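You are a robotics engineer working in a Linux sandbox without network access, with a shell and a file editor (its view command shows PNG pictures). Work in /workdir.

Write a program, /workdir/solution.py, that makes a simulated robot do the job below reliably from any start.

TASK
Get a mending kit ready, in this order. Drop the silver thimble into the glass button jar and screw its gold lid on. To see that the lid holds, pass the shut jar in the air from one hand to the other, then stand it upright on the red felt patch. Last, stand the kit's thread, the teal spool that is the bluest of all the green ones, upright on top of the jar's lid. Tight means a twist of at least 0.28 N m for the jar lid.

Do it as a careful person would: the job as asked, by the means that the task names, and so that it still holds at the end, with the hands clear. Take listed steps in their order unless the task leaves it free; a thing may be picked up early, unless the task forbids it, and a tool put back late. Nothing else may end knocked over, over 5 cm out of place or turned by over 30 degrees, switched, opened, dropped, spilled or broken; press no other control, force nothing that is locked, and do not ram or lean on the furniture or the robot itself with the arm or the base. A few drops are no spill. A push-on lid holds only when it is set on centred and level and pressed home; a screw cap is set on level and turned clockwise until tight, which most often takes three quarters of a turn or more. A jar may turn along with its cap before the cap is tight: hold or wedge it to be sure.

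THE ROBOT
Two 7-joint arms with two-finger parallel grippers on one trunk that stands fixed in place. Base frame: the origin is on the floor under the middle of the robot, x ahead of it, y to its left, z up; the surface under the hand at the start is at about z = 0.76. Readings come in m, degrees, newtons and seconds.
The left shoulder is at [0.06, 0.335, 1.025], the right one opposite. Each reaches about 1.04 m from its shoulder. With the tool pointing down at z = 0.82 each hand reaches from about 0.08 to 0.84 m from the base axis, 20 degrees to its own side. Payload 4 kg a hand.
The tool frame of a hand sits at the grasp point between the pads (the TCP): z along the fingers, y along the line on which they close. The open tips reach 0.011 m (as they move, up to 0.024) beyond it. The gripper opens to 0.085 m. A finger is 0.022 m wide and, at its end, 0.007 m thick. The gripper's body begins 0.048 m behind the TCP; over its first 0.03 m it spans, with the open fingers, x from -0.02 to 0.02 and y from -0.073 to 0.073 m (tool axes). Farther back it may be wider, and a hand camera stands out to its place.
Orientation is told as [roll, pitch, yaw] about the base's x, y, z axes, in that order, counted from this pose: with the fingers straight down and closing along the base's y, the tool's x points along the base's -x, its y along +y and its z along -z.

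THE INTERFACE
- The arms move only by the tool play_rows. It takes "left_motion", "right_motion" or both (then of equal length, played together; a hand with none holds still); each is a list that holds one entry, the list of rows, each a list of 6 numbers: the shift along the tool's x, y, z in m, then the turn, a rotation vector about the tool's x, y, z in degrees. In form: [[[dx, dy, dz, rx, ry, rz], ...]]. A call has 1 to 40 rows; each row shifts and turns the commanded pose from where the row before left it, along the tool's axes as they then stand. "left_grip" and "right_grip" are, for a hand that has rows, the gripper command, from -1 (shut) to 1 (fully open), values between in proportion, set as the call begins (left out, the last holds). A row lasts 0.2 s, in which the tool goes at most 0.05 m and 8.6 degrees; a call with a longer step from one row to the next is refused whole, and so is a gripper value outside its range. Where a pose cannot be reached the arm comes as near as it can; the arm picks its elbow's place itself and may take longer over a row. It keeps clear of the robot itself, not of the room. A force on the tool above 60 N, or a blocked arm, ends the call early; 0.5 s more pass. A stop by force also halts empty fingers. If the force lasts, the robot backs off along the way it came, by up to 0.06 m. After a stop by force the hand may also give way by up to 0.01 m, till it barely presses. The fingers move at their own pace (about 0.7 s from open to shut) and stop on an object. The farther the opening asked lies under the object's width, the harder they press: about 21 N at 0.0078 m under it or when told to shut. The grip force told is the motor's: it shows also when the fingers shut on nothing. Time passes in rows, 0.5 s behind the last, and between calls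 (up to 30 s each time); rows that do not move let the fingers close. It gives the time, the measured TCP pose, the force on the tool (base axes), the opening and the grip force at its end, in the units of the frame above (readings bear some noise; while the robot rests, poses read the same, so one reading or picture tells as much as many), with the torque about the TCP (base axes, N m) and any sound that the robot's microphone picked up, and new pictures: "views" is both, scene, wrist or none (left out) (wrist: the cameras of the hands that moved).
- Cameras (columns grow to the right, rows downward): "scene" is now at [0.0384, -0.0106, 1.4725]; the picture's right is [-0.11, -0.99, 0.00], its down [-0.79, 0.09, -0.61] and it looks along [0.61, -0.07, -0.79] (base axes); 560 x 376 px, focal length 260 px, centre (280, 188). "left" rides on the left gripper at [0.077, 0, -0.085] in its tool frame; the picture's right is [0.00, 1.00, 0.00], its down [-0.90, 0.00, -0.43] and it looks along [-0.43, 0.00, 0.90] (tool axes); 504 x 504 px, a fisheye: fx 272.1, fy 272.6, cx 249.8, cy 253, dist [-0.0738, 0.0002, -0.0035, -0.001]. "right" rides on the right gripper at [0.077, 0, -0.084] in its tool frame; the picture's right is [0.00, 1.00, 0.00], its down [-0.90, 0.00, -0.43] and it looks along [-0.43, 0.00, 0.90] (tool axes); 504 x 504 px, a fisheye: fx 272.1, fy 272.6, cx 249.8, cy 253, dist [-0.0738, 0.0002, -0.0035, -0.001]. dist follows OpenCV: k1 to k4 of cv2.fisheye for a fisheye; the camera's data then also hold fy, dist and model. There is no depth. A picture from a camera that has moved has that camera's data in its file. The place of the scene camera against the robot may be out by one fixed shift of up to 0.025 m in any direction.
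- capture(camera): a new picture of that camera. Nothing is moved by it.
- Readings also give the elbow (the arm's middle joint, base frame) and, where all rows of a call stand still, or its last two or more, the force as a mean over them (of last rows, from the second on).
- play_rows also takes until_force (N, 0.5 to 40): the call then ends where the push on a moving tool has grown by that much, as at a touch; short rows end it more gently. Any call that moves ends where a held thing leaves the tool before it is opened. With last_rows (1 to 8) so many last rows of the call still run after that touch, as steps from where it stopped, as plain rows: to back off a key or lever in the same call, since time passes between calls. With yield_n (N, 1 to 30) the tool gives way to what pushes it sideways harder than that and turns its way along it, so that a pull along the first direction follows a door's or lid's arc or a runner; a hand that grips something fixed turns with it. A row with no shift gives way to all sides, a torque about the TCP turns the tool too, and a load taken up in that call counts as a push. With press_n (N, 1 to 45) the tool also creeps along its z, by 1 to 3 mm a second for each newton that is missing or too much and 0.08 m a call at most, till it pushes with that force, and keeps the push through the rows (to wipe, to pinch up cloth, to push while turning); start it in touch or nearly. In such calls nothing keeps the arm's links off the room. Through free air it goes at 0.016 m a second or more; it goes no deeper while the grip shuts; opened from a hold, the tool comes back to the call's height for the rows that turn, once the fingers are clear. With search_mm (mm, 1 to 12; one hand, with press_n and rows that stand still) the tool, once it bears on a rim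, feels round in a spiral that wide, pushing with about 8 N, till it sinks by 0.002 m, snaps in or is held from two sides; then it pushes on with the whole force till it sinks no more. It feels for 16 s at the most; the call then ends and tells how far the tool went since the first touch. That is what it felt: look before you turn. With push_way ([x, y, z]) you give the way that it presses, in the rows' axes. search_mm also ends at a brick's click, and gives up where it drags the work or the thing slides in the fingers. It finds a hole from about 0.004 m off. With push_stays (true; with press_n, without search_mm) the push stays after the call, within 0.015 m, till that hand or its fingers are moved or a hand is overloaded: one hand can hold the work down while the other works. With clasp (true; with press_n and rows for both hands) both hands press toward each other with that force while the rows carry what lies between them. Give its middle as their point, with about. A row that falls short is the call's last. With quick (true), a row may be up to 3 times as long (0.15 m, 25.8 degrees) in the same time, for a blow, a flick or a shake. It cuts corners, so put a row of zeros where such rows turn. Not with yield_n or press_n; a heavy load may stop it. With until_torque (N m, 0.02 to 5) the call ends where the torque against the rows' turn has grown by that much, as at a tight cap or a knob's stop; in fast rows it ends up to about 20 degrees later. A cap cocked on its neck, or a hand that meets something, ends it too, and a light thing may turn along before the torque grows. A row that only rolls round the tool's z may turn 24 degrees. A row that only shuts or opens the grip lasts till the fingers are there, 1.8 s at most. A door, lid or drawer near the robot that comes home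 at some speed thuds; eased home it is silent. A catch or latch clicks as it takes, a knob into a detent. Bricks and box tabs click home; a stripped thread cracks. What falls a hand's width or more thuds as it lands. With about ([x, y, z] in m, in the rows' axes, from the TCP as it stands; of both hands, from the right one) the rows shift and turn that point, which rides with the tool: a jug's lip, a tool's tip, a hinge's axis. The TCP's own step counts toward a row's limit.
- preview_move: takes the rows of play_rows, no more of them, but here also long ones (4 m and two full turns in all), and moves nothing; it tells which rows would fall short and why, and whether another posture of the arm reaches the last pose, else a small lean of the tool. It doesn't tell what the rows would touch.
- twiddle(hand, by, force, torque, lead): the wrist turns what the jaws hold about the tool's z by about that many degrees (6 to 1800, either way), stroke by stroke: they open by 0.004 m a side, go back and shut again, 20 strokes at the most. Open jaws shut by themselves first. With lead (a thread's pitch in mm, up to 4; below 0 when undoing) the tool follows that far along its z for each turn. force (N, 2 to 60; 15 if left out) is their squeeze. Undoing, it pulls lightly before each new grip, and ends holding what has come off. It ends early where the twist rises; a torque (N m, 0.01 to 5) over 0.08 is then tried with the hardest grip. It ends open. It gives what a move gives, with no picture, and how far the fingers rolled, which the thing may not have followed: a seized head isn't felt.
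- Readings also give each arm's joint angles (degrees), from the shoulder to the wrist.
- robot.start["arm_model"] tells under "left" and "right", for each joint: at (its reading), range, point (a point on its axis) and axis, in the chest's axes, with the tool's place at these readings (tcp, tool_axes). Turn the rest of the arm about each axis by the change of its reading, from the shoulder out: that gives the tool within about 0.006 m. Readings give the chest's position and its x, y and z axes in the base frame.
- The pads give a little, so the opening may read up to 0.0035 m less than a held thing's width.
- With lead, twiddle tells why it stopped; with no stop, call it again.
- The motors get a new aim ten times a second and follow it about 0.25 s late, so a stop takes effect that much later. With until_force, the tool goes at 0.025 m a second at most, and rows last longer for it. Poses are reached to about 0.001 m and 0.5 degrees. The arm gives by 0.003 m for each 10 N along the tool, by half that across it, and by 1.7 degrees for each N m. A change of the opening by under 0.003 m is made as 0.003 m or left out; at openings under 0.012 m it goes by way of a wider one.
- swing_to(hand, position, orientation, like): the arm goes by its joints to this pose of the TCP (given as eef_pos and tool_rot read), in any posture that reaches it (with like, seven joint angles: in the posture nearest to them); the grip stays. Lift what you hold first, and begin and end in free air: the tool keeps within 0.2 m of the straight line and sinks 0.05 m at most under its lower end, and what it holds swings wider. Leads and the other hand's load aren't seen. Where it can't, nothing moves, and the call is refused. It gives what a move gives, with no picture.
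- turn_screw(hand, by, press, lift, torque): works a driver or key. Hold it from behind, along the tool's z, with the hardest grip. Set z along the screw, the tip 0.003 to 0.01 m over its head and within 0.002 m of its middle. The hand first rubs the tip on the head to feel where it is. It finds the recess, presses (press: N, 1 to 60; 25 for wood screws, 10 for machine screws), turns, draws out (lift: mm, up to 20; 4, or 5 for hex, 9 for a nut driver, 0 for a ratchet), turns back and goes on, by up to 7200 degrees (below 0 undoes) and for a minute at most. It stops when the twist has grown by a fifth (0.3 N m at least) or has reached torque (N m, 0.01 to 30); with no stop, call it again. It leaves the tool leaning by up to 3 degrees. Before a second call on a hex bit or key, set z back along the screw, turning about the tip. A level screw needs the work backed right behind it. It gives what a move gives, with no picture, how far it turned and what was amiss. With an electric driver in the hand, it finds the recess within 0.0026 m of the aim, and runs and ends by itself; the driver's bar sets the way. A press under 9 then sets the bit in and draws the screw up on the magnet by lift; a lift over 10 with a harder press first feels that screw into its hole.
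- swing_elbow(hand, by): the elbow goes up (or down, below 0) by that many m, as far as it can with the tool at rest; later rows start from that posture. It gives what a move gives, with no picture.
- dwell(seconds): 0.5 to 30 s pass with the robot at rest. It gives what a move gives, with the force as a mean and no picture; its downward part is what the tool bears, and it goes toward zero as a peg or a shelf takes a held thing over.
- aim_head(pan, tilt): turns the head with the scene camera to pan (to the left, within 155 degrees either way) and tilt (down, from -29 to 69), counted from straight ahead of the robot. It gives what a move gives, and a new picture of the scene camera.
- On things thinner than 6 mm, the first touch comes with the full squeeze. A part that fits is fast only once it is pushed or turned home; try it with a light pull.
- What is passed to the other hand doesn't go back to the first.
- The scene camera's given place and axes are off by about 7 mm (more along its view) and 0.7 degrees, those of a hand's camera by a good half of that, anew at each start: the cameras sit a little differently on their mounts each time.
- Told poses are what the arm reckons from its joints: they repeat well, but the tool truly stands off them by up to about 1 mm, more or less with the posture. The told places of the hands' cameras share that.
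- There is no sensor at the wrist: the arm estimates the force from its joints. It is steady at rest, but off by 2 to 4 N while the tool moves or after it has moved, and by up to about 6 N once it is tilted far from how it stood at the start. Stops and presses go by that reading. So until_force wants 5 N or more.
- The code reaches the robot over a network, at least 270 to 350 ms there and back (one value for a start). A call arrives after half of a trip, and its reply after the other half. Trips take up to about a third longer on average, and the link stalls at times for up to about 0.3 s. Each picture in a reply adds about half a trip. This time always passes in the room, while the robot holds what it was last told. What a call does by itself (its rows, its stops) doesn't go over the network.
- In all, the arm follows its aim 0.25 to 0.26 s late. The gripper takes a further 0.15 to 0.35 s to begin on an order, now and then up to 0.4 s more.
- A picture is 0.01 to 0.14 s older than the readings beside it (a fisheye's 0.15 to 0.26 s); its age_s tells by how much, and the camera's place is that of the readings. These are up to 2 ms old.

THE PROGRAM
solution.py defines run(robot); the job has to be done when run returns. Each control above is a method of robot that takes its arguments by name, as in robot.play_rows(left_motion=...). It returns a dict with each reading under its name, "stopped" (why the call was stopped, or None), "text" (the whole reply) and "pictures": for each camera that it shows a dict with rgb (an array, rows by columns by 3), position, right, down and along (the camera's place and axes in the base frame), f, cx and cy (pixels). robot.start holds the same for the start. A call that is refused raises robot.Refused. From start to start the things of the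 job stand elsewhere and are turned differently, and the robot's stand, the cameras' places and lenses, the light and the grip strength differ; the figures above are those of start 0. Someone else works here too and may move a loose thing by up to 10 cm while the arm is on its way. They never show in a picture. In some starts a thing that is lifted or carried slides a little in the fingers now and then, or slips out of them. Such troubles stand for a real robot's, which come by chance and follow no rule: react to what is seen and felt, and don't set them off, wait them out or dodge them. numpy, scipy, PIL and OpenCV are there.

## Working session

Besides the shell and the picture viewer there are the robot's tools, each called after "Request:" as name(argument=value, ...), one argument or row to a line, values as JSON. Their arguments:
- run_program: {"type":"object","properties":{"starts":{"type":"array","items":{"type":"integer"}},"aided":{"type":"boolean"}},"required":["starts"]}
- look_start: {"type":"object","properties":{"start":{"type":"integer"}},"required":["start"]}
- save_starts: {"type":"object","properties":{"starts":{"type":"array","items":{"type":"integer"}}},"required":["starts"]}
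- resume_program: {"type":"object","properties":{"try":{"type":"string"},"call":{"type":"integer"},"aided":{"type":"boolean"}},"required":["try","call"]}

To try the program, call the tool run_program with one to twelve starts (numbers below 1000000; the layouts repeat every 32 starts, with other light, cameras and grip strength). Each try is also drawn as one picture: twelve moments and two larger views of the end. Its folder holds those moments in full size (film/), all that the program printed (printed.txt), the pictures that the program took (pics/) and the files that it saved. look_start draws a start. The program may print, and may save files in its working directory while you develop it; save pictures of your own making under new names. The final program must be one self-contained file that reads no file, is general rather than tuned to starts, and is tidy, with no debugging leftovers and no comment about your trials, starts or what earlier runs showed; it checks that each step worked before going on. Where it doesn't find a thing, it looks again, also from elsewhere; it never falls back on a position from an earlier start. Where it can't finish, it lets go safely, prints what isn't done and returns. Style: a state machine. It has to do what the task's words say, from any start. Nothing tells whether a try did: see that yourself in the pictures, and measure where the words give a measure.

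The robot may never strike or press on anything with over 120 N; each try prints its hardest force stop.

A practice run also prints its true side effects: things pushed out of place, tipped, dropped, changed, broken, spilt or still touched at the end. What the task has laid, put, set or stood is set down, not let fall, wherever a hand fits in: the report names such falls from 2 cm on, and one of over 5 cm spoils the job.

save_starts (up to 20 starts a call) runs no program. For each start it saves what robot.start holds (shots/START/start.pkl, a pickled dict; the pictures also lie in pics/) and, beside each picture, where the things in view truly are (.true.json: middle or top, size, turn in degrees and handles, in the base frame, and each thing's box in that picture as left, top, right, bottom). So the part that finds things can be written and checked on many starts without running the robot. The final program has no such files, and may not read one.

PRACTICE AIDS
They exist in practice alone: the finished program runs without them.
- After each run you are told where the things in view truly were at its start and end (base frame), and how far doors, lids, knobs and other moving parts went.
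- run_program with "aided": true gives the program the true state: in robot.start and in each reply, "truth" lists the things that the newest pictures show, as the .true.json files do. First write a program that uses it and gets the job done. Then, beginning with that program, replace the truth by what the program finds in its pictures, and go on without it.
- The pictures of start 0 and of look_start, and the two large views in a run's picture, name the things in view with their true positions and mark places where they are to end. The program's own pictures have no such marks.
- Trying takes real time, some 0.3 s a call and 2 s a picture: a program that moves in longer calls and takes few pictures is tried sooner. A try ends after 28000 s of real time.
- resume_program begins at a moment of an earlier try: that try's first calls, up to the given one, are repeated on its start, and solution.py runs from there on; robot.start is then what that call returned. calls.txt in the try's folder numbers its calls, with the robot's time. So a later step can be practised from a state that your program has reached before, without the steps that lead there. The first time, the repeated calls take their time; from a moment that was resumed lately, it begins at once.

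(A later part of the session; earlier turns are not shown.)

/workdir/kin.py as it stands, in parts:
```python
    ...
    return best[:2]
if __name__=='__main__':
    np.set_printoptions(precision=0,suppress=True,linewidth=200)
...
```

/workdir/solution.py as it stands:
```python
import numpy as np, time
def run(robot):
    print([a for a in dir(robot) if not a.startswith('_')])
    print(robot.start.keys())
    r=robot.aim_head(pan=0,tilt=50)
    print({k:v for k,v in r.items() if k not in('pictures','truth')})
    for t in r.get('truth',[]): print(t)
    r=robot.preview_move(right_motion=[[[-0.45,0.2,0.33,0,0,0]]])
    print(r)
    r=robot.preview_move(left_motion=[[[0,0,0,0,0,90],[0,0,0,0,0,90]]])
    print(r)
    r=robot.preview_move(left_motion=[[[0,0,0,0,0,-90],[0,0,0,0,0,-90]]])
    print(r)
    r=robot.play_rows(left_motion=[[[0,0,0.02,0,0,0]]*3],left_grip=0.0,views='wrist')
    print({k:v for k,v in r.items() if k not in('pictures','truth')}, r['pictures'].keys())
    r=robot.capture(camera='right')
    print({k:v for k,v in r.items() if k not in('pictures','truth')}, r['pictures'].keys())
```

```bash
cd /workdir; cat > lib0.py <<'E'
import numpy as np, json
from scipy.spatial.transform import Rotation as Rot
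TABLE=0.76
R_DOWN=np.diag([-1.,1.,-1.])
def ori(az,tilt,roll=0):
    a,t=np.radians([az,tilt])
    z=np.array([np.sin(t)*np.cos(a),np.sin(t)*np.sin(a),-np.cos(t)]);x=np.array([np.cos(t)*np.cos(a),np.cos(t)*np.sin(a),np.sin(t)])
    return np.array([x,np.cross(z,x),z]).T@Rot.from_rotvec([0,0,np.radians(roll)]).as_matrix()
class Bot:
    def __init__(s,robot):
        s.robot=robot;s.r=dict(robot.start);s.truth={};s.n=0;s.log=[]
        s.note(robot.start)
        s.L=Arm(s,'left');s.R=Arm(s,'right')
    def note(s,r):
        s.r.update(r)
        for t in r.get('truth',[]): s.truth[t['name']]=t
    def call(s,name,**k):
        r=getattr(s.robot,name)(**k);s.n+=1;s.note(r)
        return r
    def t(s,n): return np.array(s.truth[n]['centre'])
class Arm:
    def __init__(s,bot,side):
        s.b=bot;s.side=side;s.aim=np.array([-180. if side=='left' else 180.,0,0])
        s.shoulder=np.array([0.06,0.335 if side=='left' else -0.335,1.025])
    def get(s,k): return s.b.r[s.side+'_'+k]
    @property
    def p(s): return np.array(s.get('eef_pos'))
    @property
    def R(s): return Rot.from_euler('xyz',s.get('tool_rot'),degrees=True).as_matrix()@R_DOWN
    def rows(s,ways,step,turn):
        p,R,aim=s.p,s.R,s.aim;rows=[]
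        for q,a in ways:
            q=np.array(q,float);a=aim if a is None else np.array(list(a)+[0]*(3-len(a)),float)
            n=max(1,int(np.ceil(np.linalg.norm(q-p)/step)),int(np.ceil((np.hypot(abs(a[0]-aim[0])+abs(a[2]-aim[2]),a[1]-aim[1]))/turn)))
            p0=p
            for i in range(1,n+1):
                pi=p0+(q-p0)*i/n;Ri=ori(*(aim+(a-aim)*i/n))
                rows.append([*(R.T@(pi-p)),*Rot.from_matrix(R.T@Ri).as_rotvec(degrees=True)]);p,R=pi,Ri
            aim=a
        return [[float(x) for x in r] for r in rows],aim
    def go(s,*ways,grip=None,step=0.035,turn=7,tag='',**k):
        rows,aim=s.rows(ways,step,turn)
        for i in range(0,len(rows),40):
            kk={s.side+'_motion':[rows[i:i+40]],**k}
            if grip is not None: kk[s.side+'_grip']=grip
            r=s.b.call('play_rows',**kk)
            if r['stopped']:break
        s.aim=aim
        s.say(tag,r,f"err {np.round((s.p-ways[-1][0])*1000,1)} {Rot.from_matrix(s.R.T@ori(*aim)).magnitude()*57.3:.1f}")
        return r
    def say(s,tag,r,x=''):
        extra=[l for l in r['text'].split('\n') if not l.startswith(('left_','right_','chest','head','time','left joints','right joints'))]
        print(s.b.n,s.side[0],tag,f"t{r['time_s']}",x,'q',np.round(s.get('joint angles')).astype(int).tolist(),'F',s.get('wrist_force'),'T',s.get('wrist_torque'),'w',s.get('grip_width'),s.get('finger_force'),extra or '')
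    def grip(s,w,tag='grip'):
        r=s.b.call('play_rows',**{s.side+'_motion':[[[0]*6]],s.side+'_grip':float(np.clip(w/0.085*2-1,-1,1))});s.say(tag,r);return r
    def look(s,tag=''):
        r=s.b.call('capture',camera=s.side)
        print(s.b.n,'LOOK',s.side,tag);return r
    def radial(s,p): return np.degrees(np.arctan2(p[1]-s.shoulder[1],p[0]-s.shoulder[0]))
    def side_az(s,p,W=0.41,L=0.30):
        D=np.linalg.norm(p[:2]-s.shoulder[:2])
        return s.radial(p)-np.degrees(np.arccos(np.clip((D*D+L*L-W*W)/(2*D*L),-1,1)))
def at(p,z): return np.array([p[0],p[1],z])
def G(w): return float(np.clip(w/0.085*2-1,-1,1))
E
cat > ex1.py <<'E'
def run(robot):
    b=Bot(robot);L,R=b.L,b.R
    jar,lid,th,pa,sp=[b.t(n) for n in('button jar','jar lid','thimble','felt patch','thread spool')]
    L.go(((0.38,0.42,1.08),(0,0)),tag='park')
    R.go((at(th,0.86),(20,0)),tag='over thimble');R.look('thimble')
    R.go((at(th,0.787),None),grip=G(0.05),step=0.02);R.look('thimble low')
    R.grip(0);R.go((at(th,0.92),None));R.look('thimble held')
    R.go((at(jar,0.92),None));R.look('jar')
    R.go((at(jar,0.885),None),step=0.01);R.grip(0.03);R.look('dropped')
    R.go((at(jar,0.92),(-60,0)),grip=1);R.look('jar')
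    R.go((at(jar,0.92),(110,0)));R.look('jar')
    R.go((at(lid,0.92),(20,0)),(at(lid,0.84),None));R.look('lid')
    R.go((at(lid,0.784),None),step=0.015);R.grip(0);R.go((at(lid,0.95),None));R.look('lid held')
    az=L.side_az(jar);z=ori(az,77)[:,2];print('az',az)
    g=at(jar,0.805)
    L.go((g-0.10*z+[0,0,0.12],(az,77)),(g-0.08*z,None),tag='pre');L.look('side')
    L.go((g,None),step=0.015);L.grip(0);L.look('jar held')
    b.call('capture',camera='scene')
    raz=az+0 
    R.go((at(jar,0.95),(raz,0)),(at(jar,0.90),None));R.look('over jar');L.look('over jar')
    R.go((at(jar,0.86),None),step=0.004,until_force=6,tag='touch');R.look('on jar');L.look('on jar')
    print(b.truth['jar lid'],b.truth['button jar'])
    r=b.call('aim_head',pan=0,tilt=50)
E
cat lib0.py ex1.py > solution.py
```

```text
(no output)
```

Request:
run_program(
  starts=[5],
  aided=true,
)

```text
start 5: the program ran to its end; ended at 65 s after 36 calls; force stops 0; side effects: button jar is still touched; button jar/cap is still touched; picture: runs/005_start5/film.png
truly, at the start (base frame, m): thimble middle [0.361, -0.054, 0.771], turned 168.0 degrees; button jar middle [0.536, -0.063, 0.809], turned 123.0 degrees; felt patch middle [0.417, 0.326, 0.761], turned 9.0 degrees; thread spool middle [0.858, -0.011, 0.778], turned 31.0 degrees; jar lid middle [0.47, -0.25, 0.767], turned -90.0 degrees; button middle [0.647, -0.262, 0.766], turned -90.0 degrees; button middle [0.658, -0.289, 0.766], turned -40.0 degrees; button middle [0.649, -0.337, 0.766], turned 10.0 degrees; button middle [0.544, -0.075, 0.769], turned -77.0 degrees; button middle [0.53, -0.075, 0.766], turned 163.0 degrees; button tray middle [0.67, -0.3, 0.769], turned -87.0 degrees; button middle [0.522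, -0.064, 0.769], turned -117.0 degrees; button middle [0.674, -0.312, 0.766], turned 110.0 degrees; button middle [0.689, -0.266, 0.766], turned 60.0 degrees; button middle [0.542, -0.051, 0.769], turned -37.0 degrees; button middle [0.528, -0.051, 0.766], turned 123.0 degrees
truly, at the end (base frame, m): thimble middle [0.53, -0.065, 0.782], turned 173.0 degrees; button jar middle [0.535, -0.063, 0.809], turned 122.0 degrees; felt patch middle [0.417, 0.326, 0.761], turned 9.0 degrees; thread spool middle [0.858, -0.011, 0.778], turned 31.0 degrees; jar lid middle [0.536, -0.063, 0.865], turned 176.0 degrees; button middle [0.542, -0.051, 0.769], turned -38.0 degrees; button middle [0.543, -0.075, 0.769], turned -77.0 degrees; button middle [0.521, -0.064, 0.769], turned -117.0 degrees; button middle [0.549, -0.063, 0.766], turned -158.0 degrees; button middle [0.528, -0.052, 0.766], turned 122.0 degrees; button middle [0.529, -0.076, 0.766], turned 163.0 degrees; taped bottle green thread spool middle [0.709, -0.034, 0.777], turned 34.0 degrees; forest green thread spool middle [0.701, 0.044, 0.775], turned 33.0 degrees; leaf green thread spool middle [0.74, -0.081, 0.777], turned 33.0 degrees; taped bottle green thread spool middle [0.736, -0.014, 0.777], turned 34.0 degrees; forest green thread spool middle [0.728, 0.058, 0.775], turned 33.0 degrees
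truly, parts that move: stitch length dial turns from -60 (shut) to 60 (open) degrees: -20 at the start, -20 to -20 on the way, -20 at the end
 -32] F [0.6, -0.9, -0.6] T [0.14, 0.07, -0.06] w 0.0168 33.0 
8 LOOK right thimble held
9 r  t20.0 err [ 1.   0.9 -0.1] 0.4 q [20, 39, -17, 76, 12, 67, -17] F [0.5, -1.7, -1.0] T [0.27, 0.08, -0.08] w 0.0168 33.4 
10 LOOK right jar
11 r  t22.0 err [-0.9 -0.1  0.6] 0.3 q [20, 41, -16, 78, 12, 62, -18] F [0.8, -0.7, -0.4] T [0.08, 0.1, 0.05] w 0.0168 32.6 
12 r grip t23.4  q [20, 41, -16, 78, 12, 62, -18] F [0.8, -0.6, -0.4] T [0.08, 0.09, 0.07] w 0.03 0.1 ['heard: thud']
13 LOOK right dropped
14 r  t27.0 err [0.2 0.1 0.6] 0.2 q [31, 38, 3, 76, -2, 66, -88] F [0.7, -1.5, -0.1] T [0.28, 0.12, -0.04] w 0.0852 0.1 
15 LOOK right jar
16 r  t33.2 err [ 1.  -0.2  0.8] 0.4 q [9, 44, -39, 74, 28, 71, 61] F [0.3, -1.6, -0.8] T [0.23, 0.07, 0.0] w 0.0852 0.0 
17 LOOK right jar
18 r  t37.7 err [-1.2  1.  -1.4] 0.4 q [0, 32, -15, 109, 12, 41, -2] F [0.1, -2.7, 0.0] T [0.53, -0.09, 0.01] w 0.0852 0.1 
19 LOOK right lid
20 r  t39.7 err [-0.6  0.1  0.2] 0.3 q [2, 38, -14, 111, 16, 33, -6] F [0.7, -0.2, -0.9] T [0.16, 0.07, 0.08] w 0.0852 0.1 
21 r grip t42.2  q [2, 38, -14, 111, 16, 33, -6] F [0.7, -0.2, -1.0] T [0.15, 0.06, 0.07] w 0.054 32.3 
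22 r  t44.0 err [-0.3 -0.2 -0.4] 0.2 q [-4, 22, -20, 100, 8, 60, 1] F [0.3, -0.5, -0.6] T [0.1, 0.04, 0.08] w 0.054 32.9 
23 LOOK right lid held
az -74.38008358664409
24 l pre t50.2 err [ 3.6  1.9 -1. ] 0.4 q [16, 66, 16, 117, -114, 91, 175] F [1.7, -0.4, 3.4] T [0.26, 0.06, -0.1] w 0.0852 0.1 
25 LOOK left side
26 l  t52.6 err [-0.9 -0.3  0.8] 0.3 q [23, 67, 12, 110, -123, 84, 171] F [1.7, 0.8, 2.1] T [0.19, 0.08, -0.32] w 0.0852 0.0 
27 l grip t54.7  q [23, 67, 12, 110, -123, 84, 171] F [1.4, 1.2, 4.5] T [0.21, 0.12, -0.33] w 0.0616 32.6 
28 LOOK left jar held
30 r  t59.7 err [ 0.5 -0.6 -0.4] 0.3 q [31, 39, 3, 78, -2, 63, -101] F [0.7, -0.7, -1.1] T [0.13, 0.0, 0.02] w 0.054 32.7 
31 LOOK right over jar
32 LOOK left over jar
33 r touch t62.6 err [ 0.5  0.9 22.1] 0.2 q [31, 40, 3, 79, -3, 61, -102] F [0.8, -1.4, 0.2] T [0.19, 0.1, -0.05] w 0.054 33.0 ["stopped in row 6 (right hand): the force on the tool changed by as much as was asked; the commanded pose now lies on the row's line, as far along as the tool got"]
34 LOOK right on jar
35 LOOK left on jar
{'name': 'jar lid', 'centre': [0.536, -0.063, 0.865], 'size': [0.054, 0.054, 0.015], 'yaw': 176.0, 'tilt': 0, 'foot_top_z': [0.858, 0.873]} {'name': 'button jar', 'centre': [0.535, -0.063, 0.809], 'size': [0.064, 0.064, 0.098], 'yaw': 122.0, 'tilt': 0, 'foot_top_z': [0.76, 0.858]}
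```

View /workdir/runs/005_start5/film.png

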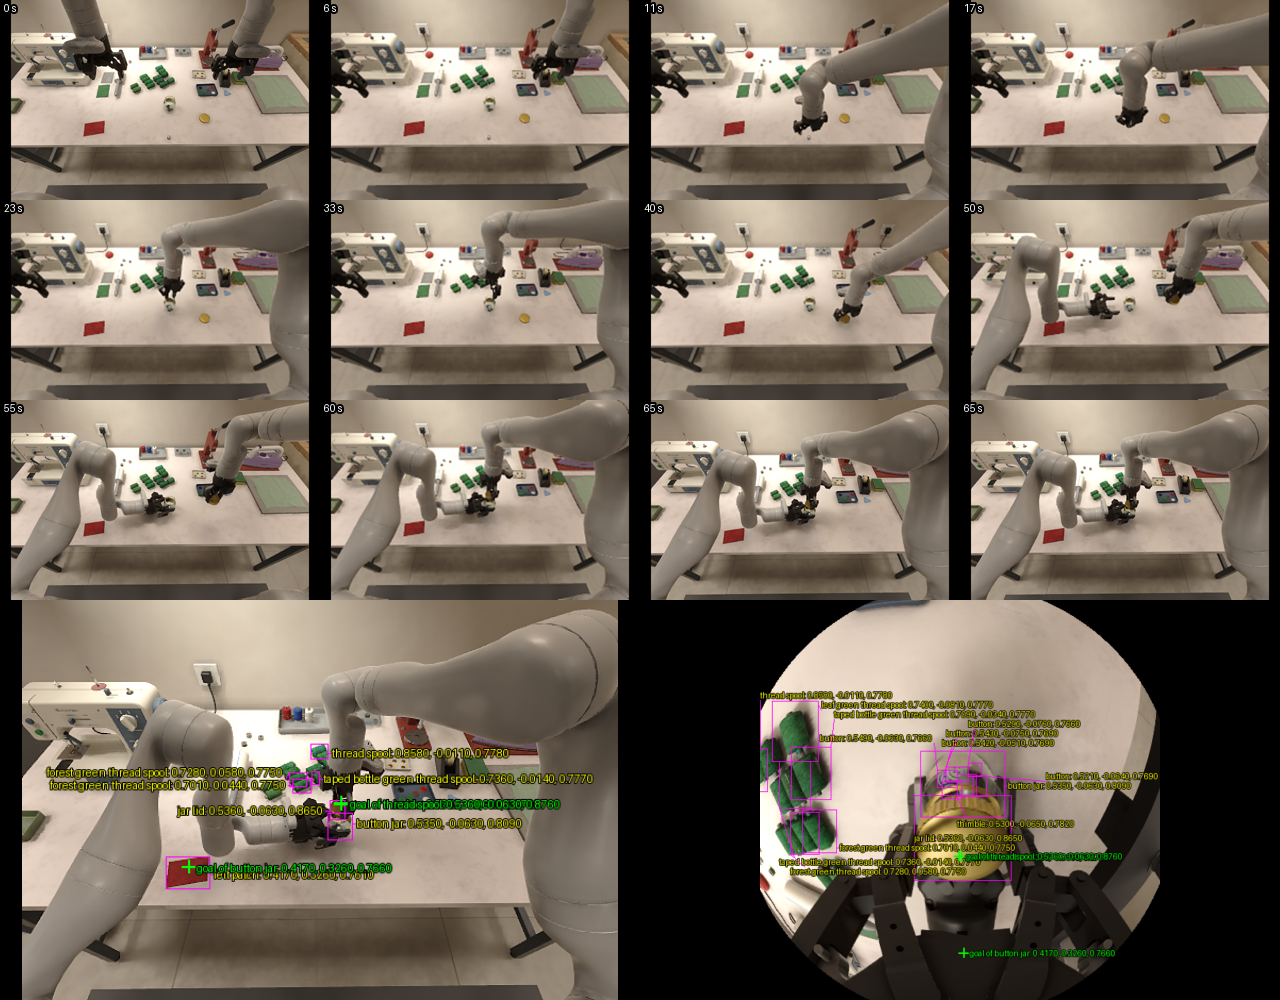

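```bash
cd /workdir; head -8 runs/005_start5/printed.txt; cat > mos.py <<'E'
import sys,cv2,numpy as np,glob
def mos(files,out='v/a.png',cols=4,size=None):
    ims=[]
    for f in files:
        im=cv2.imread(f) if isinstance(f,str) else f
        if size: im=cv2.resize(im,None,fx=size/im.shape[1],fy=size/im.shape[1],interpolation=cv2.INTER_AREA)
        im=im.copy()
        if isinstance(f,str): cv2.putText(im,f.split('/')[-1][:-4],(4,14),0,0.5,(0,255,255),1)
        ims.append(im)
    H=max(i.shape[0] for i in ims);W=max(i.shape[1] for i in ims)
    ims=[cv2.copyMakeBorder(i,0,H-i.shape[0],0,W-i.shape[1],0) for i in ims]
    while len(ims)%cols: ims.append(np.zeros_like(ims[0]))
    cv2.imwrite(out,np.vstack([np.hstack(ims[i:i+cols]) for i in range(0,len(ims),cols)]))
if __name__=='__main__':
    d=sys.argv[1];cols=int(sys.argv[2]);size=int(sys.argv[3])
    mos([f for n in sys.argv[4:] for f in sorted(glob.glob(f'{d}/pics/{int(n):03d}_*.png'))],cols=cols,size=size or None)
E
ls runs/005_start5/pics/*.png | xargs -n1 basename | tr '\n' ' '; python3 mos.py runs/005_start5 4 0 3 8 10 15 19 23 25 28 31 32 34 35
```

```text
1 l park t5.9 err [0. 0. 1.] 0.3 q [-14, 3, 3, 97, 0, 80, 16] F [0.6, -1.9, 0.9] T [0.21, 0.15, -0.04] w 0.0852 0.1 
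2 r over thimble t11.3 err [0.2 0.1 0.7] 0.5 q [30, 29, -18, 109, 12, 45, -35] F [0.9, -2.3, 0.2] T [0.41, 0.07, -0.02] w 0.0852 0.1 
3 LOOK right thimble
4 r  t13.3 err [0.1 0.5 0. ] 0.4 q [32, 37, -14, 113, 16, 32, -37] F [0.2, -1.3, 1.2] T [0.22, 0.03, 0.04] w 0.0504 0.0 
5 LOOK right thimble low
6 r grip t15.8  q [32, 37, -14, 113, 16, 32, -37] F [0.1, -1.3, 1.1] T [0.25, 0.03, 0.03] w 0.0168 32.8 
7 r  t17.4 err [-1.1 -0.3 -0.5] 0.3 q [28, 23, -20, 104, 10, 54, -32] F [0.6, -0.9, -0.6] T [0.14, 0.07, -0.06] w 0.0168 33.0 
8 LOOK right thimble held
000_left.png 000_right.png 000_scene.png 005_right.png 007_right.png 011_right.png 013_right.png 017_right.png 019_right.png 022_right.png 024_right.png 029_right.png 032_left.png 035_left.png 036_scene.png 038_right.png 039_left.png 042_right.png 043_left.png 044_scene.png 
```

View /workdir/v/a.png

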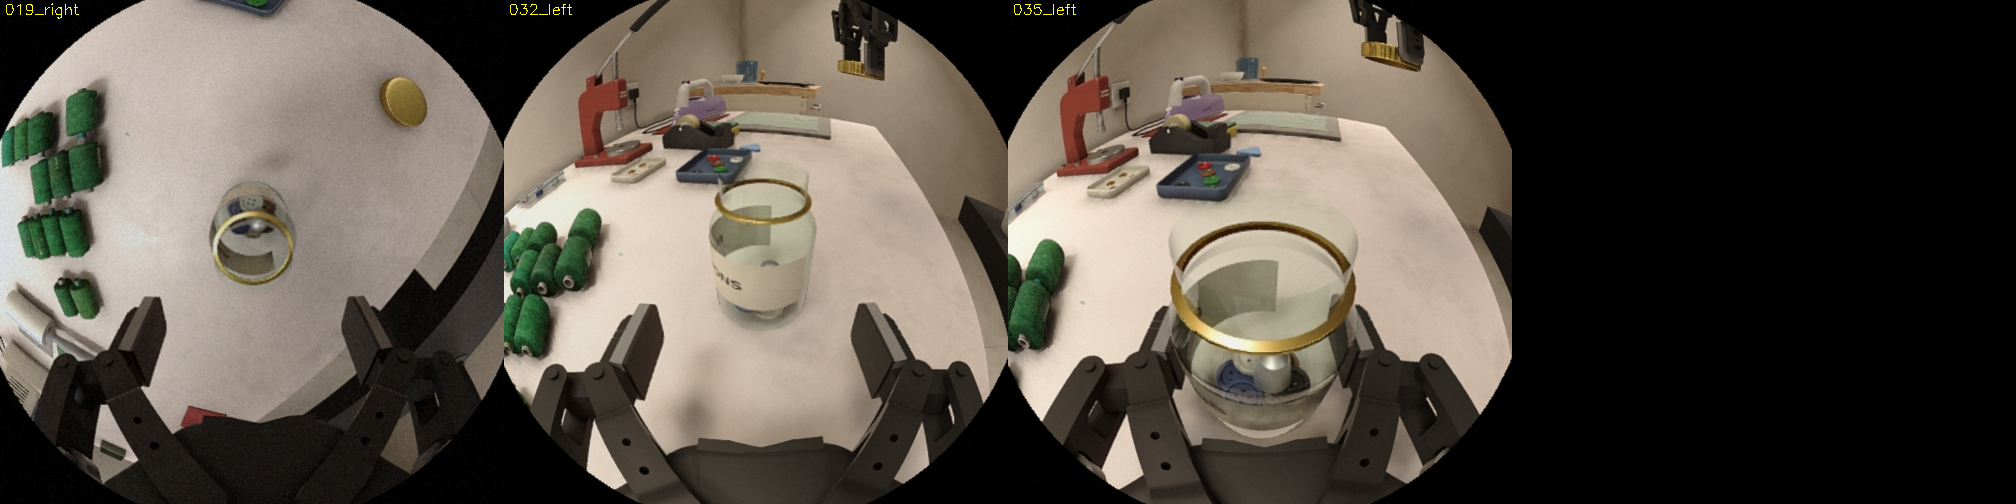

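```bash
cd /workdir; python3 mos.py runs/005_start5 4 0 5 11 13 24 29 38 39 43
```

```text
(no output)
```

View /workdir/v/a.png

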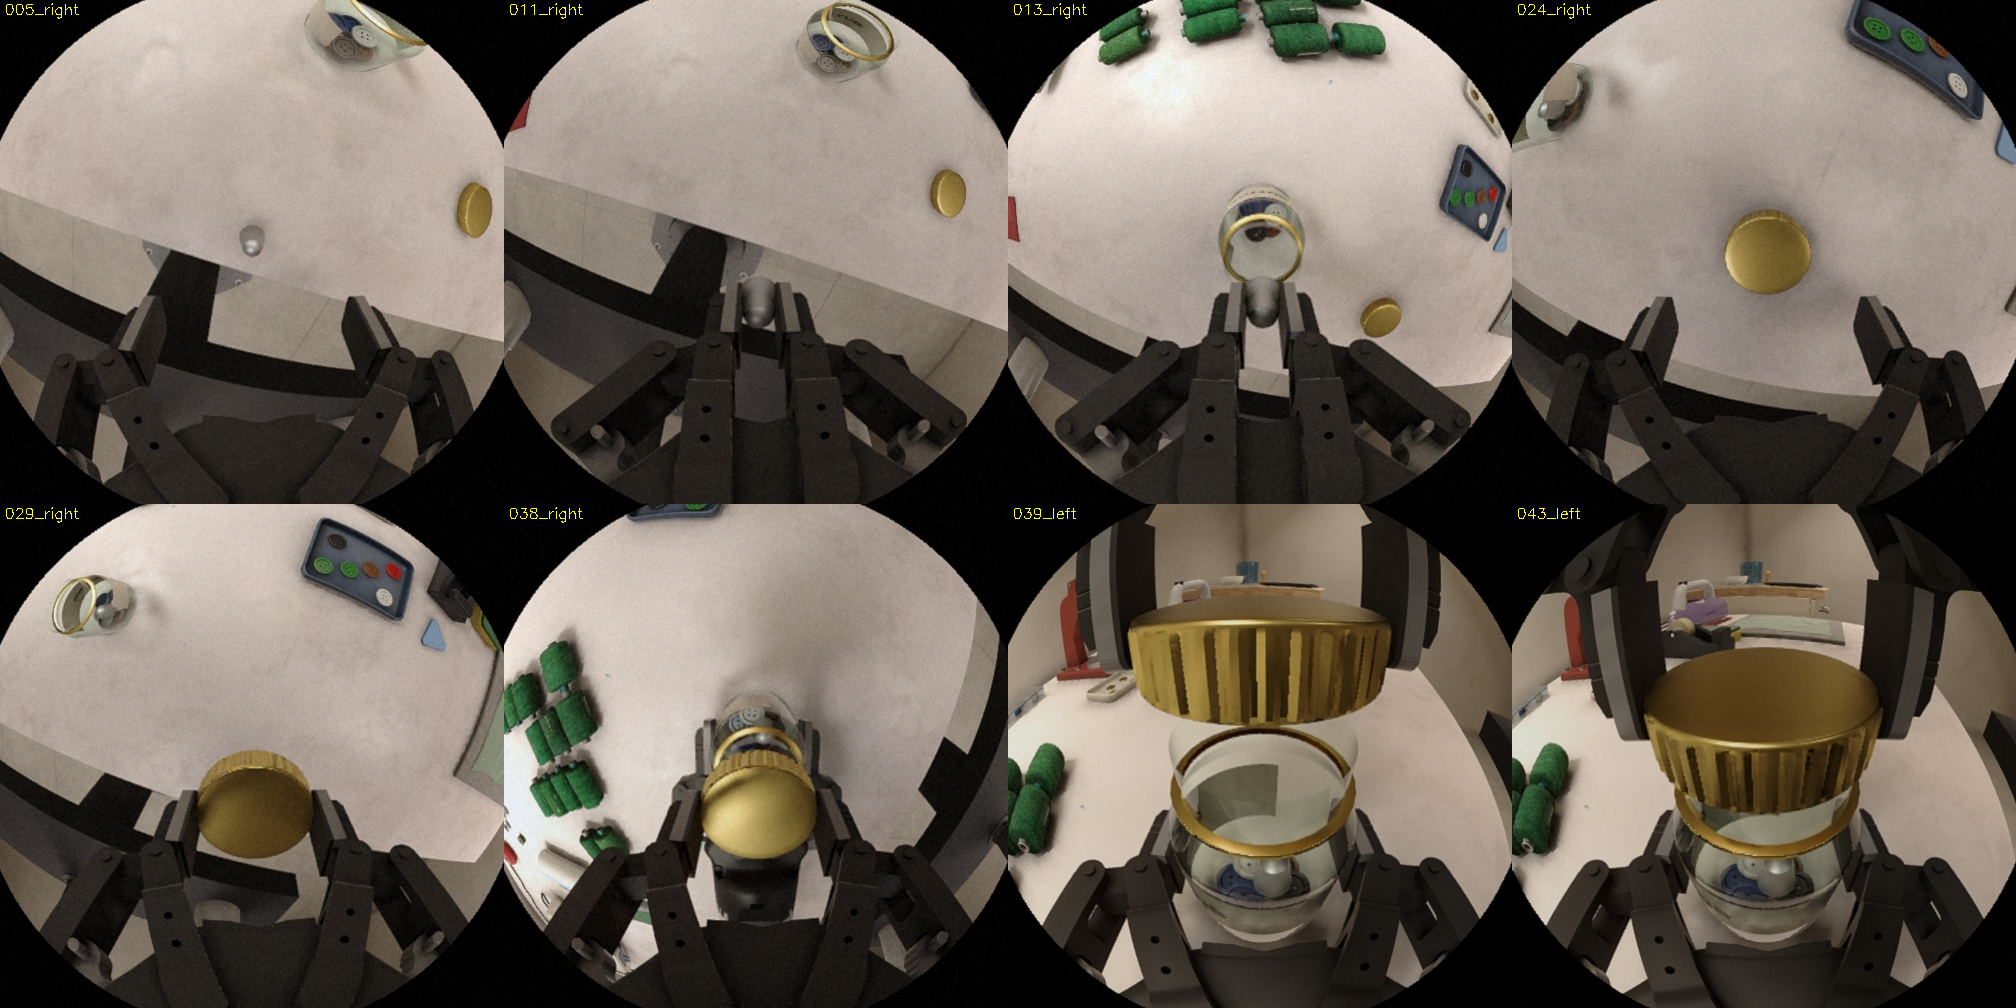

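```bash
cd /workdir; tail -4 runs/005_start5/calls.txt; cat > ex2.py <<'E'
def run(robot):
    b=Bot(robot);L,R=b.L,b.R
    az=-74.38;R.aim=np.array([az,0,0]);L.aim=np.array([az,77,0])
    def st():
        t=b.truth.get('jar lid');j=b.truth.get('button jar');print('   lid',t and (t['centre'],t['yaw'],t['tilt'],t['foot_top_z']),'jar',j and (j['centre'],j['yaw']),'tcp',R.p,R.get('tool_rot'))
    R.look();st()
    def turn(d,**k):
        n=int(np.ceil(abs(d)/6))
        r=b.call('play_rows',right_motion=[[[0,0,0,0,0,d/n]]*n+[[0]*6]*2],**k);R.say('turn',r);st()
    turn(20,press_n=6,until_torque=0.4)
    turn(20,press_n=6,until_torque=0.4)
    for i in range(5):
        R.grip(0.066);st()
        turn(-80)
        R.grip(0);st()
        turn(40,press_n=6,until_torque=0.4)
        if b.r['stopped']:break
        turn(40,press_n=6,until_torque=0.4)
        if b.r['stopped']:break
    L.look()
    r=b.call('dwell',seconds=1);R.say('dwell',r);L.say('dwell',r)
    r=b.call('twiddle',hand='right',by=30,force=30,torque=0.5,lead=3);R.say('tw',r);st()
    L.look()
E
cat lib0.py ex2.py > solution.py
```

```text
33 62.6 s play_rows
34 62.9 s capture
35 63.4 s capture
36 64.8 s aim_head
```

Request:
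resume_program(
  try="005_start5",
  call=33,
  aided=true,
)

```text
start 5: the program ran to its end; ended at 131 s after 26 calls; force stops 0; side effects: button jar is still touched; picture: runs/006_start5/film.png
truly, at the start (base frame, m): thimble middle [0.361, -0.054, 0.771], turned 168.0 degrees; button jar middle [0.536, -0.063, 0.809], turned 123.0 degrees; felt patch middle [0.417, 0.326, 0.761], turned 9.0 degrees; thread spool middle [0.858, -0.011, 0.778], turned 31.0 degrees; jar lid middle [0.47, -0.25, 0.767], turned -90.0 degrees; button middle [0.647, -0.262, 0.766], turned -90.0 degrees; button middle [0.658, -0.289, 0.766], turned -40.0 degrees; button middle [0.649, -0.337, 0.766], turned 10.0 degrees; button middle [0.544, -0.075, 0.769], turned -77.0 degrees; button middle [0.53, -0.075, 0.766], turned 163.0 degrees; button tray middle [0.67, -0.3, 0.769], turned -87.0 degrees; button middle [0.522, -0.064, 0.769], turned -117.0 degrees; button middle [0.674, -0.312, 0.766], turned 110.0 degrees; button middle [0.689, -0.266, 0.766], turned 60.0 degrees; button middle [0.542, -0.051, 0.769], turned -37.0 degrees; button middle [0.528, -0.051, 0.766], turned 123.0 degrees
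truly, at the end (base frame, m): thimble middle [0.531, -0.065, 0.782], turned 171.0 degrees; button jar middle [0.536, -0.063, 0.809], turned 120.0 degrees; felt patch middle [0.417, 0.326, 0.761], turned 9.0 degrees; thread spool middle [0.858, -0.011, 0.778], turned 31.0 degrees; jar lid middle [0.536, -0.063, 0.854], turned -137.0 degrees; button middle [0.543, -0.051, 0.769], turned -40.0 degrees; button middle [0.522, -0.063, 0.769], turned -120.0 degrees; button middle [0.543, -0.075, 0.769], turned -80.0 degrees; button middle [0.529, -0.051, 0.766], turned 120.0 degrees; button middle [0.55, -0.063, 0.766], turned -160.0 degrees; button middle [0.529, -0.075, 0.766], turned 160.0 degrees; taped bottle green thread spool middle [0.709, -0.034, 0.777], turned 34.0 degrees; forest green thread spool middle [0.701, 0.044, 0.775], turned 33.0 degrees; leaf green thread spool middle [0.74, -0.081, 0.777], turned 33.0 degrees; taped bottle green thread spool middle [0.736, -0.014, 0.777], turned 34.0 degrees; forest green thread spool middle [0.728, 0.058, 0.775], turned 33.0 degrees
truly, parts that move: stitch length dial turns from -60 (shut) to 60 (open) degrees: -20 at the start, -20 to -20 on the way, -20 at the end
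809], 122.0) tcp [ 0.5366 -0.0631  0.8693] [0.0, 0.2, 145.1]
16 r grip t101.5  q [28, 41, -2, 80, 2, 59, -65] F [-0.8, -2.4, 1.9] T [0.32, 0.0, -0.01] w 0.054 32.5 
   lid ([0.536, -0.063, 0.855], -24.0, 0, [0.848, 0.863]) jar ([0.536, -0.063, 0.809], 122.0) tcp [ 0.5363 -0.0635  0.8697] [0.1, 0.2, 145.1]
17 r turn t104.1  q [34, 41, 9, 80, -6, 60, -99] F [-2.1, -4.0, 5.2] T [0.24, 0.17, 0.03] w 0.0543 32.4 
   lid ([0.536, -0.063, 0.855], -64.0, 0, [0.847, 0.862]) jar ([0.536, -0.063, 0.809], 122.0) tcp [ 0.5362 -0.0634  0.8693] [0.3, 0.3, 105.4]
18 r turn t106.7  q [40, 42, 19, 80, -15, 60, -132] F [-2.7, -4.2, 6.7] T [0.2, 0.1, 0.01] w 0.0543 32.9 
   lid ([0.536, -0.063, 0.854], -103.0, 0, [0.847, 0.862]) jar ([0.536, -0.063, 0.809], 122.0) tcp [ 0.536  -0.0635  0.869 ] [0.1, 0.2, 65.6]
19 r grip t108.6  q [40, 42, 19, 80, -15, 60, -132] F [-0.4, -1.4, -0.3] T [0.31, -0.15, 0.02] w 0.066 0.0 
   lid ([0.535, -0.064, 0.854], -103.0, 0, [0.847, 0.862]) jar ([0.535, -0.064, 0.809], 122.0) tcp [ 0.5364 -0.064   0.8688] [0.1, 0.2, 65.5]
20 r turn t112.6  q [29, 42, -1, 80, 1, 59, -64] F [0.5, -2.1, -0.7] T [0.38, 0.08, -0.08] w 0.066 0.0 
   lid ([0.535, -0.063, 0.854], -103.0, 0, [0.847, 0.862]) jar ([0.535, -0.063, 0.809], 122.0) tcp [ 0.537  -0.0629  0.866 ] [0.2, -0.1, 145.1]
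21 r grip t114.5  q [29, 42, -1, 80, 1, 59, -64] F [0.2, -3.7, -0.6] T [-0.03, 0.15, -0.11] w 0.054 32.6 
   lid ([0.535, -0.063, 0.854], -103.0, 0, [0.847, 0.862]) jar ([0.535, -0.063, 0.809], 122.0) tcp [ 0.5365 -0.063   0.8662] [0.3, 0.0, 145.1]
22 r turn t116.3  q [32, 42, 5, 80, -4, 59, -82] F [0.4, -2.7, -0.5] T [0.36, 0.0, -0.42] w 0.054 33.1 ['stopped in row 5 (right hand): the torque grew by the amount asked; the commanded pose is now the measured one']
   lid ([0.535, -0.063, 0.854], -124.0, 0, [0.847, 0.862]) jar ([0.535, -0.063, 0.809], 122.0) tcp [ 0.5362 -0.0629  0.866 ] [0.4, 0.1, 124.4]
23 LOOK left 
24 r dwell t118.5  q [32, 42, 5, 80, -4, 59, -82] F [1.0, -2.1, -0.4] T [0.36, -0.02, -0.38] w 0.054 32.6 
24 l dwell t118.5  q [23, 67, 12, 110, -123, 84, 172] F [1.0, 0.2, 2.5] T [0.13, -0.04, 0.03] w 0.0616 32.1 
25 r tw t130.8  q [34, 42, 8, 80, -6, 59, -91] F [0.8, -2.1, -0.1] T [0.42, 0.17, -0.09] w 0.068 0.1 ['fingers rolled: 1.0', 'strokes: 2', 'stopped: the twist at the wrist rose to the torque asked for']
   lid ([0.536, -0.063, 0.854], -137.0, 0, [0.846, 0.862]) jar ([0.536, -0.063, 0.809], 120.0) tcp [ 0.536  -0.0635  0.866 ] [0.3, 0.1, 113.0]
26 LOOK left
```

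```bash
cd /workdir; head -34 runs/006_start5/printed.txt | sed 's/q \[[^]]*\]//'; ls runs/006_start5/pics/*.png | xargs -n1 basename | tr '\n' ' '
```

```text
1 LOOK right 
   lid ([0.536, -0.063, 0.865], 176.0, 0, [0.858, 0.873]) jar ([0.535, -0.063, 0.809], 122.0) tcp [ 0.5363 -0.0625  0.8822] [0.0, -0.1, 105.4]
2 r turn t65.1   F [-0.3, -3.3, 6.9] T [0.31, 0.04, 0.02] w 0.054 32.7 
   lid ([0.537, -0.064, 0.865], 156.0, 0, [0.858, 0.873]) jar ([0.535, -0.063, 0.809], 122.0) tcp [ 0.5373 -0.0628  0.882 ] [0.0, 0.0, 85.2]
3 r turn t67.1   F [0.8, -2.3, 5.0] T [0.28, 0.23, -0.06] w 0.054 32.3 
   lid ([0.537, -0.064, 0.865], 136.0, 0, [0.858, 0.873]) jar ([0.535, -0.063, 0.809], 122.0) tcp [ 0.5375 -0.063   0.882 ] [0.1, -0.2, 65.1]
4 r grip t68.9   F [1.5, -1.2, -1.6] T [0.3, 0.22, -0.07] w 0.066 0.1 
   lid ([0.535, -0.063, 0.857], 136.0, 0, [0.849, 0.865]) jar ([0.535, -0.063, 0.809], 122.0) tcp [ 0.5374 -0.063   0.882 ] [0.1, -0.1, 65.2]
5 r turn t72.9   F [0.2, -1.3, 0.1] T [0.26, 0.04, 0.05] w 0.066 0.0 
   lid ([0.535, -0.063, 0.857], 136.0, 0, [0.849, 0.864]) jar ([0.535, -0.063, 0.809], 122.0) tcp [ 0.5368 -0.0629  0.8771] [0.3, 0.0, 145.1]
6 r grip t75.0   F [0.0, -3.9, 0.5] T [0.17, 0.1, -0.04] w 0.054 33.0 
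   lid ([0.535, -0.063, 0.857], 136.0, 0, [0.849, 0.865]) jar ([0.536, -0.063, 0.809], 122.0) tcp [ 0.5363 -0.063   0.8776] [0.3, 0.3, 145.1]
7 r turn t77.5   F [-1.3, -4.8, 5.6] T [0.3, 0.17, 0.02] w 0.054 32.7 
   lid ([0.536, -0.063, 0.857], 96.0, 0, [0.849, 0.864]) jar ([0.536, -0.063, 0.809], 122.0) tcp [ 0.536  -0.0632  0.8771] [0.3, 0.3, 105.2]
8 r turn t80.1   F [-3.0, -4.7, 6.1] T [0.38, 0.24, 0.0] w 0.054 32.6 
   lid ([0.536, -0.062, 0.856], 56.0, 0, [0.848, 0.864]) jar ([0.536, -0.062, 0.809], 122.0) tcp [ 0.5359 -0.0631  0.8768] [0.2, -0.1, 65.3]
9 r grip t82.8   F [0.4, -1.7, -0.6] T [0.3, 0.0, -0.04] w 0.066 0.0 
   lid ([0.535, -0.064, 0.856], 56.0, 0, [0.849, 0.864]) jar ([0.535, -0.064, 0.809], 122.0) tcp [ 0.5355 -0.0636  0.8766] [0.3, -0.1, 65.2]
10 r turn t86.8   F [0.9, -0.5, -0.7] T [0.21, 0.07, 0.01] w 0.066 0.1 
   lid ([0.535, -0.063, 0.856], 56.0, 0, [0.849, 0.864]) jar ([0.535, -0.063, 0.809], 122.0) tcp [ 0.5364 -0.0628  0.8733] [-0.1, 0.0, 145.2]
11 r grip t88.7   F [-0.5, -2.1, -1.0] T [0.38, -0.01, -0.07] w 0.0543 32.7 
   lid ([0.535, -0.063, 0.856], 56.0, 0, [0.849, 0.864]) jar ([0.535, -0.063, 0.809], 122.0) tcp [ 0.536  -0.0633  0.8735] [0.1, 0.0, 145.2]
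12 r turn t91.3   F [-3.1, -3.2, 6.7] T [0.15, 0.15, 0.14] w 0.0543 32.5 
   lid ([0.536, -0.063, 0.856], 16.0, 0, [0.848, 0.863]) jar ([0.536, -0.063, 0.809], 122.0) tcp [ 0.5362 -0.0635  0.8729] [0.2, -0.1, 105.2]
13 r turn t93.8   F [-3.7, -3.3, 7.2] T [0.28, 0.1, -0.02] w 0.0543 33.1 
   lid ([0.536, -0.063, 0.855], -24.0, 0, [0.848, 0.863]) jar ([0.536, -0.063, 0.809], 122.0) tcp [ 0.5361 -0.0635  0.8725] [0.2, 0.0, 65.5]
14 r grip t95.7   F [-0.2, -1.4, -0.2] T [0.31, -0.1, 0.02] w 0.0664 0.2 
   lid ([0.535, -0.064, 0.855], -24.0, 0, [0.848, 0.863]) jar ([0.535, -0.064, 0.809], 122.0) tcp [ 0.5366 -0.0639  0.8724] [0.2, 0.0, 65.4]
15 r turn t99.7   F [0.8, -1.1, -0.9] T [0.31, 0.07, -0.05] w 0.0664 0.0 
   lid ([0.535, -0.063, 0.855], -24.0, 0, [0.848, 0.863]) jar ([0.535, -0.063, 0.809], 122.0) tcp [ 0.5366 -0.0631  0.8693] [0.0, 0.2, 145.1]
16 r grip t101.5   F [-0.8, -2.4, 1.9] T [0.32, 0.0, -0.01] w 0.054 32.5 
   lid ([0.536, -0.063, 0.855], -24.0, 0, [0.848, 0.863]) jar ([0.536, -0.063, 0.809], 122.0) tcp [ 0.5363 -0.0635  0.8697] [0.1, 0.2, 145.1]
17 r turn t104.1   F [-2.1, -4.0, 5.2] T [0.24, 0.17, 0.03] w 0.0543 32.4 
   lid ([0.536, -0.063, 0.855], -64.0, 0, [0.847, 0.862]) jar ([0.536, -0.063, 0.809], 122.0) tcp [ 0.5362 -0.0634  0.8693] [0.3, 0.3, 105.4]
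044_right.png 074_left.png 079_left.png 
```

```bash
cd /workdir; cat > ex2.py <<'E'
def run(robot):
    b=Bot(robot);L,R=b.L,b.R
    az=-74.38;R.aim=np.array([az,0,0]);L.aim=np.array([az,77,0])
    def st():
        t=b.truth.get('jar lid');j=b.truth.get('button jar');print('   lid',t and (t['centre'],t['yaw'],t['tilt'],t['foot_top_z']),'jar',j and (j['centre'],j['yaw']),'tcp',R.p,R.get('tool_rot'))
    R.look();st()
    c=np.array([0.5354,-0.0632,0])
    for off in ((0,0),(0.001,0),(0,0.002),(-0.003,0),(0.002,-0.004)):
        print('OFF',off)
        p=c+[*off,0.887]
        R.go((p,None),step=0.01);R.go((p,None));st()
        R.go((p-[0,0,0.018],None),step=0.003,until_force=6);st()
        if b.r['stopped'] and R.p[2]>0.879:
            r=b.call('play_rows',right_motion=[[[0]*6]*3],press_n=8,search_mm=6);R.say('search',r);st()
        R.go((at(R.p,0.895),None),step=0.005);st()
E
cat lib0.py ex2.py > solution.py
```

```text
(no output)
```

Request:
resume_program(
  try="005_start5",
  call=30,
  aided=true,
)

```text
start 5: the program ran to its end; ended at 125 s after 25 calls; force stops 0; side effects: button jar is still touched; button jar/cap is still touched; picture: runs/007_start5/film.png
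truly, at the start (base frame, m): thimble middle [0.361, -0.054, 0.771], turned 168.0 degrees; button jar middle [0.536, -0.063, 0.809], turned 123.0 degrees; felt patch middle [0.417, 0.326, 0.761], turned 9.0 degrees; thread spool middle [0.858, -0.011, 0.778], turned 31.0 degrees; jar lid middle [0.47, -0.25, 0.767], turned -90.0 degrees; button middle [0.647, -0.262, 0.766], turned -90.0 degrees; button middle [0.658, -0.289, 0.766], turned -40.0 degrees; button middle [0.649, -0.337, 0.766], turned 10.0 degrees; button middle [0.544, -0.075, 0.769], turned -77.0 degrees; button middle [0.53, -0.075, 0.766], turned 163.0 degrees; button tray middle [0.67, -0.3, 0.769], turned -87.0 degrees; button middle [0.522, -0.064, 0.769], turned -117.0 degrees; button middle [0.674, -0.312, 0.766], turned 110.0 degrees; button middle [0.689, -0.266, 0.766], turned 60.0 degrees; button middle [0.542, -0.051, 0.769], turned -37.0 degrees; button middle [0.528, -0.051, 0.766], turned 123.0 degrees
truly, at the end (base frame, m): thimble middle [0.531, -0.066, 0.782], turned 172.0 degrees; button jar middle [0.536, -0.064, 0.809], turned 121.0 degrees; felt patch middle [0.417, 0.326, 0.761], turned 9.0 degrees; thread spool middle [0.858, -0.011, 0.778], turned 31.0 degrees; jar lid middle [0.536, -0.064, 0.878], turned 177.0 degrees; button middle [0.542, -0.051, 0.769], turned -40.0 degrees; button middle [0.543, -0.076, 0.769], turned -79.0 degrees; button middle [0.521, -0.064, 0.769], turned -119.0 degrees; button middle [0.549, -0.064, 0.766], turned -159.0 degrees; button middle [0.529, -0.076, 0.766], turned 161.0 degrees; button middle [0.528, -0.051, 0.766], turned 121.0 degrees; taped bottle green thread spool middle [0.709, -0.034, 0.777], turned 34.0 degrees; forest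 green thread spool middle [0.701, 0.044, 0.775], turned 33.0 degrees; leaf green thread spool middle [0.74, -0.081, 0.777], turned 33.0 degrees; taped bottle green thread spool middle [0.736, -0.014, 0.777], turned 34.0 degrees; forest green thread spool middle [0.728, 0.058, 0.775], turned 33.0 degrees
truly, parts that move: stitch length dial turns from -60 (shut) to 60 (open) degrees: -20 at the start, -20 to -20 on the way, -20 at the end
 commanded pose now lies on the row's line, as far along as the tool got"]
   lid ([0.533, -0.063, 0.866], 176.0, 0, [0.858, 0.873]) jar ([0.535, -0.064, 0.809], 122.0) tcp [ 0.5325 -0.0629  0.8823] [0.0, -0.2, 105.4]
19 r search t113.4  q [31, 41, 4, 80, -3, 60, -101] F [-0.5, -0.6, 0.3] T [0.19, 0.02, -0.02] w 0.054 32.6 ['the right tool went since the first touch: [0.0036, -0.0018, -0.0081]', 'stopped in row 3 (right hand): it sank and bears again, or is held from two sides; the commanded pose is now the measured one']
   lid ([0.536, -0.065, 0.857], 177.0, 0, [0.849, 0.865]) jar ([0.536, -0.064, 0.809], 121.0) tcp [ 0.536  -0.0645  0.8739] [0.3, -0.2, 105.4]
20 r  t115.2 err [0.8 0.6 0. ] 0.4 q [31, 40, 4, 78, -3, 63, -101] F [0.7, -1.0, -0.6] T [0.28, 0.02, -0.06] w 0.054 32.6 
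   lid ([0.537, -0.064, 0.878], 177.0, 0, [0.871, 0.886]) jar ([0.536, -0.064, 0.809], 121.0) tcp [ 0.5368 -0.0639  0.895 ] [0.3, -0.1, 105.4]
OFF (0.002, -0.004)
21 r  t116.2 err [-0.8 -0.2 -0.9] 0.4 q [31, 40, 4, 80, -3, 61, -100] F [0.3, -1.6, -0.5] T [0.25, -0.06, 0.0] w 0.054 32.2 
22 r  t117.2 err [ 0.1 -0.2  0.6] 0.3 q [31, 40, 4, 79, -3, 61, -101] F [0.0, -0.9, -0.6] T [0.14, 0.01, 0.0] w 0.054 32.7 
   lid ([0.537, -0.068, 0.871], 177.0, 0, [0.863, 0.879]) jar ([0.536, -0.064, 0.809], 121.0) tcp [ 0.5375 -0.0674  0.8876] [-0.2, 0.0, 105.4]
23 r  t118.9 err [ 0.   0.  13.5] 0.3 q [31, 40, 5, 80, -3, 60, -101] F [0.8, -0.9, 0.2] T [0.15, 0.12, 0.06] w 0.054 32.8 ["stopped in row 5 (right hand): the force on the tool changed by as much as was asked; the commanded pose now lies on the row's line, as far along as the tool got"]
   lid ([0.537, -0.067, 0.866], 177.0, 0, [0.858, 0.873]) jar ([0.536, -0.064, 0.809], 121.0) tcp [ 0.5374 -0.0672  0.8825] [-0.2, 0.0, 105.4]
24 r search t123.5  q [32, 41, 5, 80, -3, 60, -101] F [0.8, -1.9, -0.2] T [0.41, 0.09, 0.05] w 0.054 32.4 ['the right tool went since the first touch: [-0.0015, 0.0029, -0.0084]', 'stopped in row 3 (right hand): it sank and bears again, or is held from two sides; the commanded pose is now the measured one']
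   lid ([0.536, -0.064, 0.857], 177.0, 0, [0.849, 0.865]) jar ([0.536, -0.064, 0.809], 121.0) tcp [ 0.5358 -0.0639  0.8738] [0.0, 0.6, 105.5]
25 r  t125.3 err [-0.1 -0.4 -0.2] 0.1 q [32, 39, 5, 78, -4, 62, -101] F [0.3, -0.8, -0.9] T [0.29, 0.04, -0.09] w 0.0536 32.3 
   lid ([0.536, -0.064, 0.878], 177.0, 1, [0.87, 0.886]) jar ([0.536, -0.064, 0.809], 121.0) tcp [ 0.5357 -0.0643  0.8948] [0.0, 0.0, 105.5]
```

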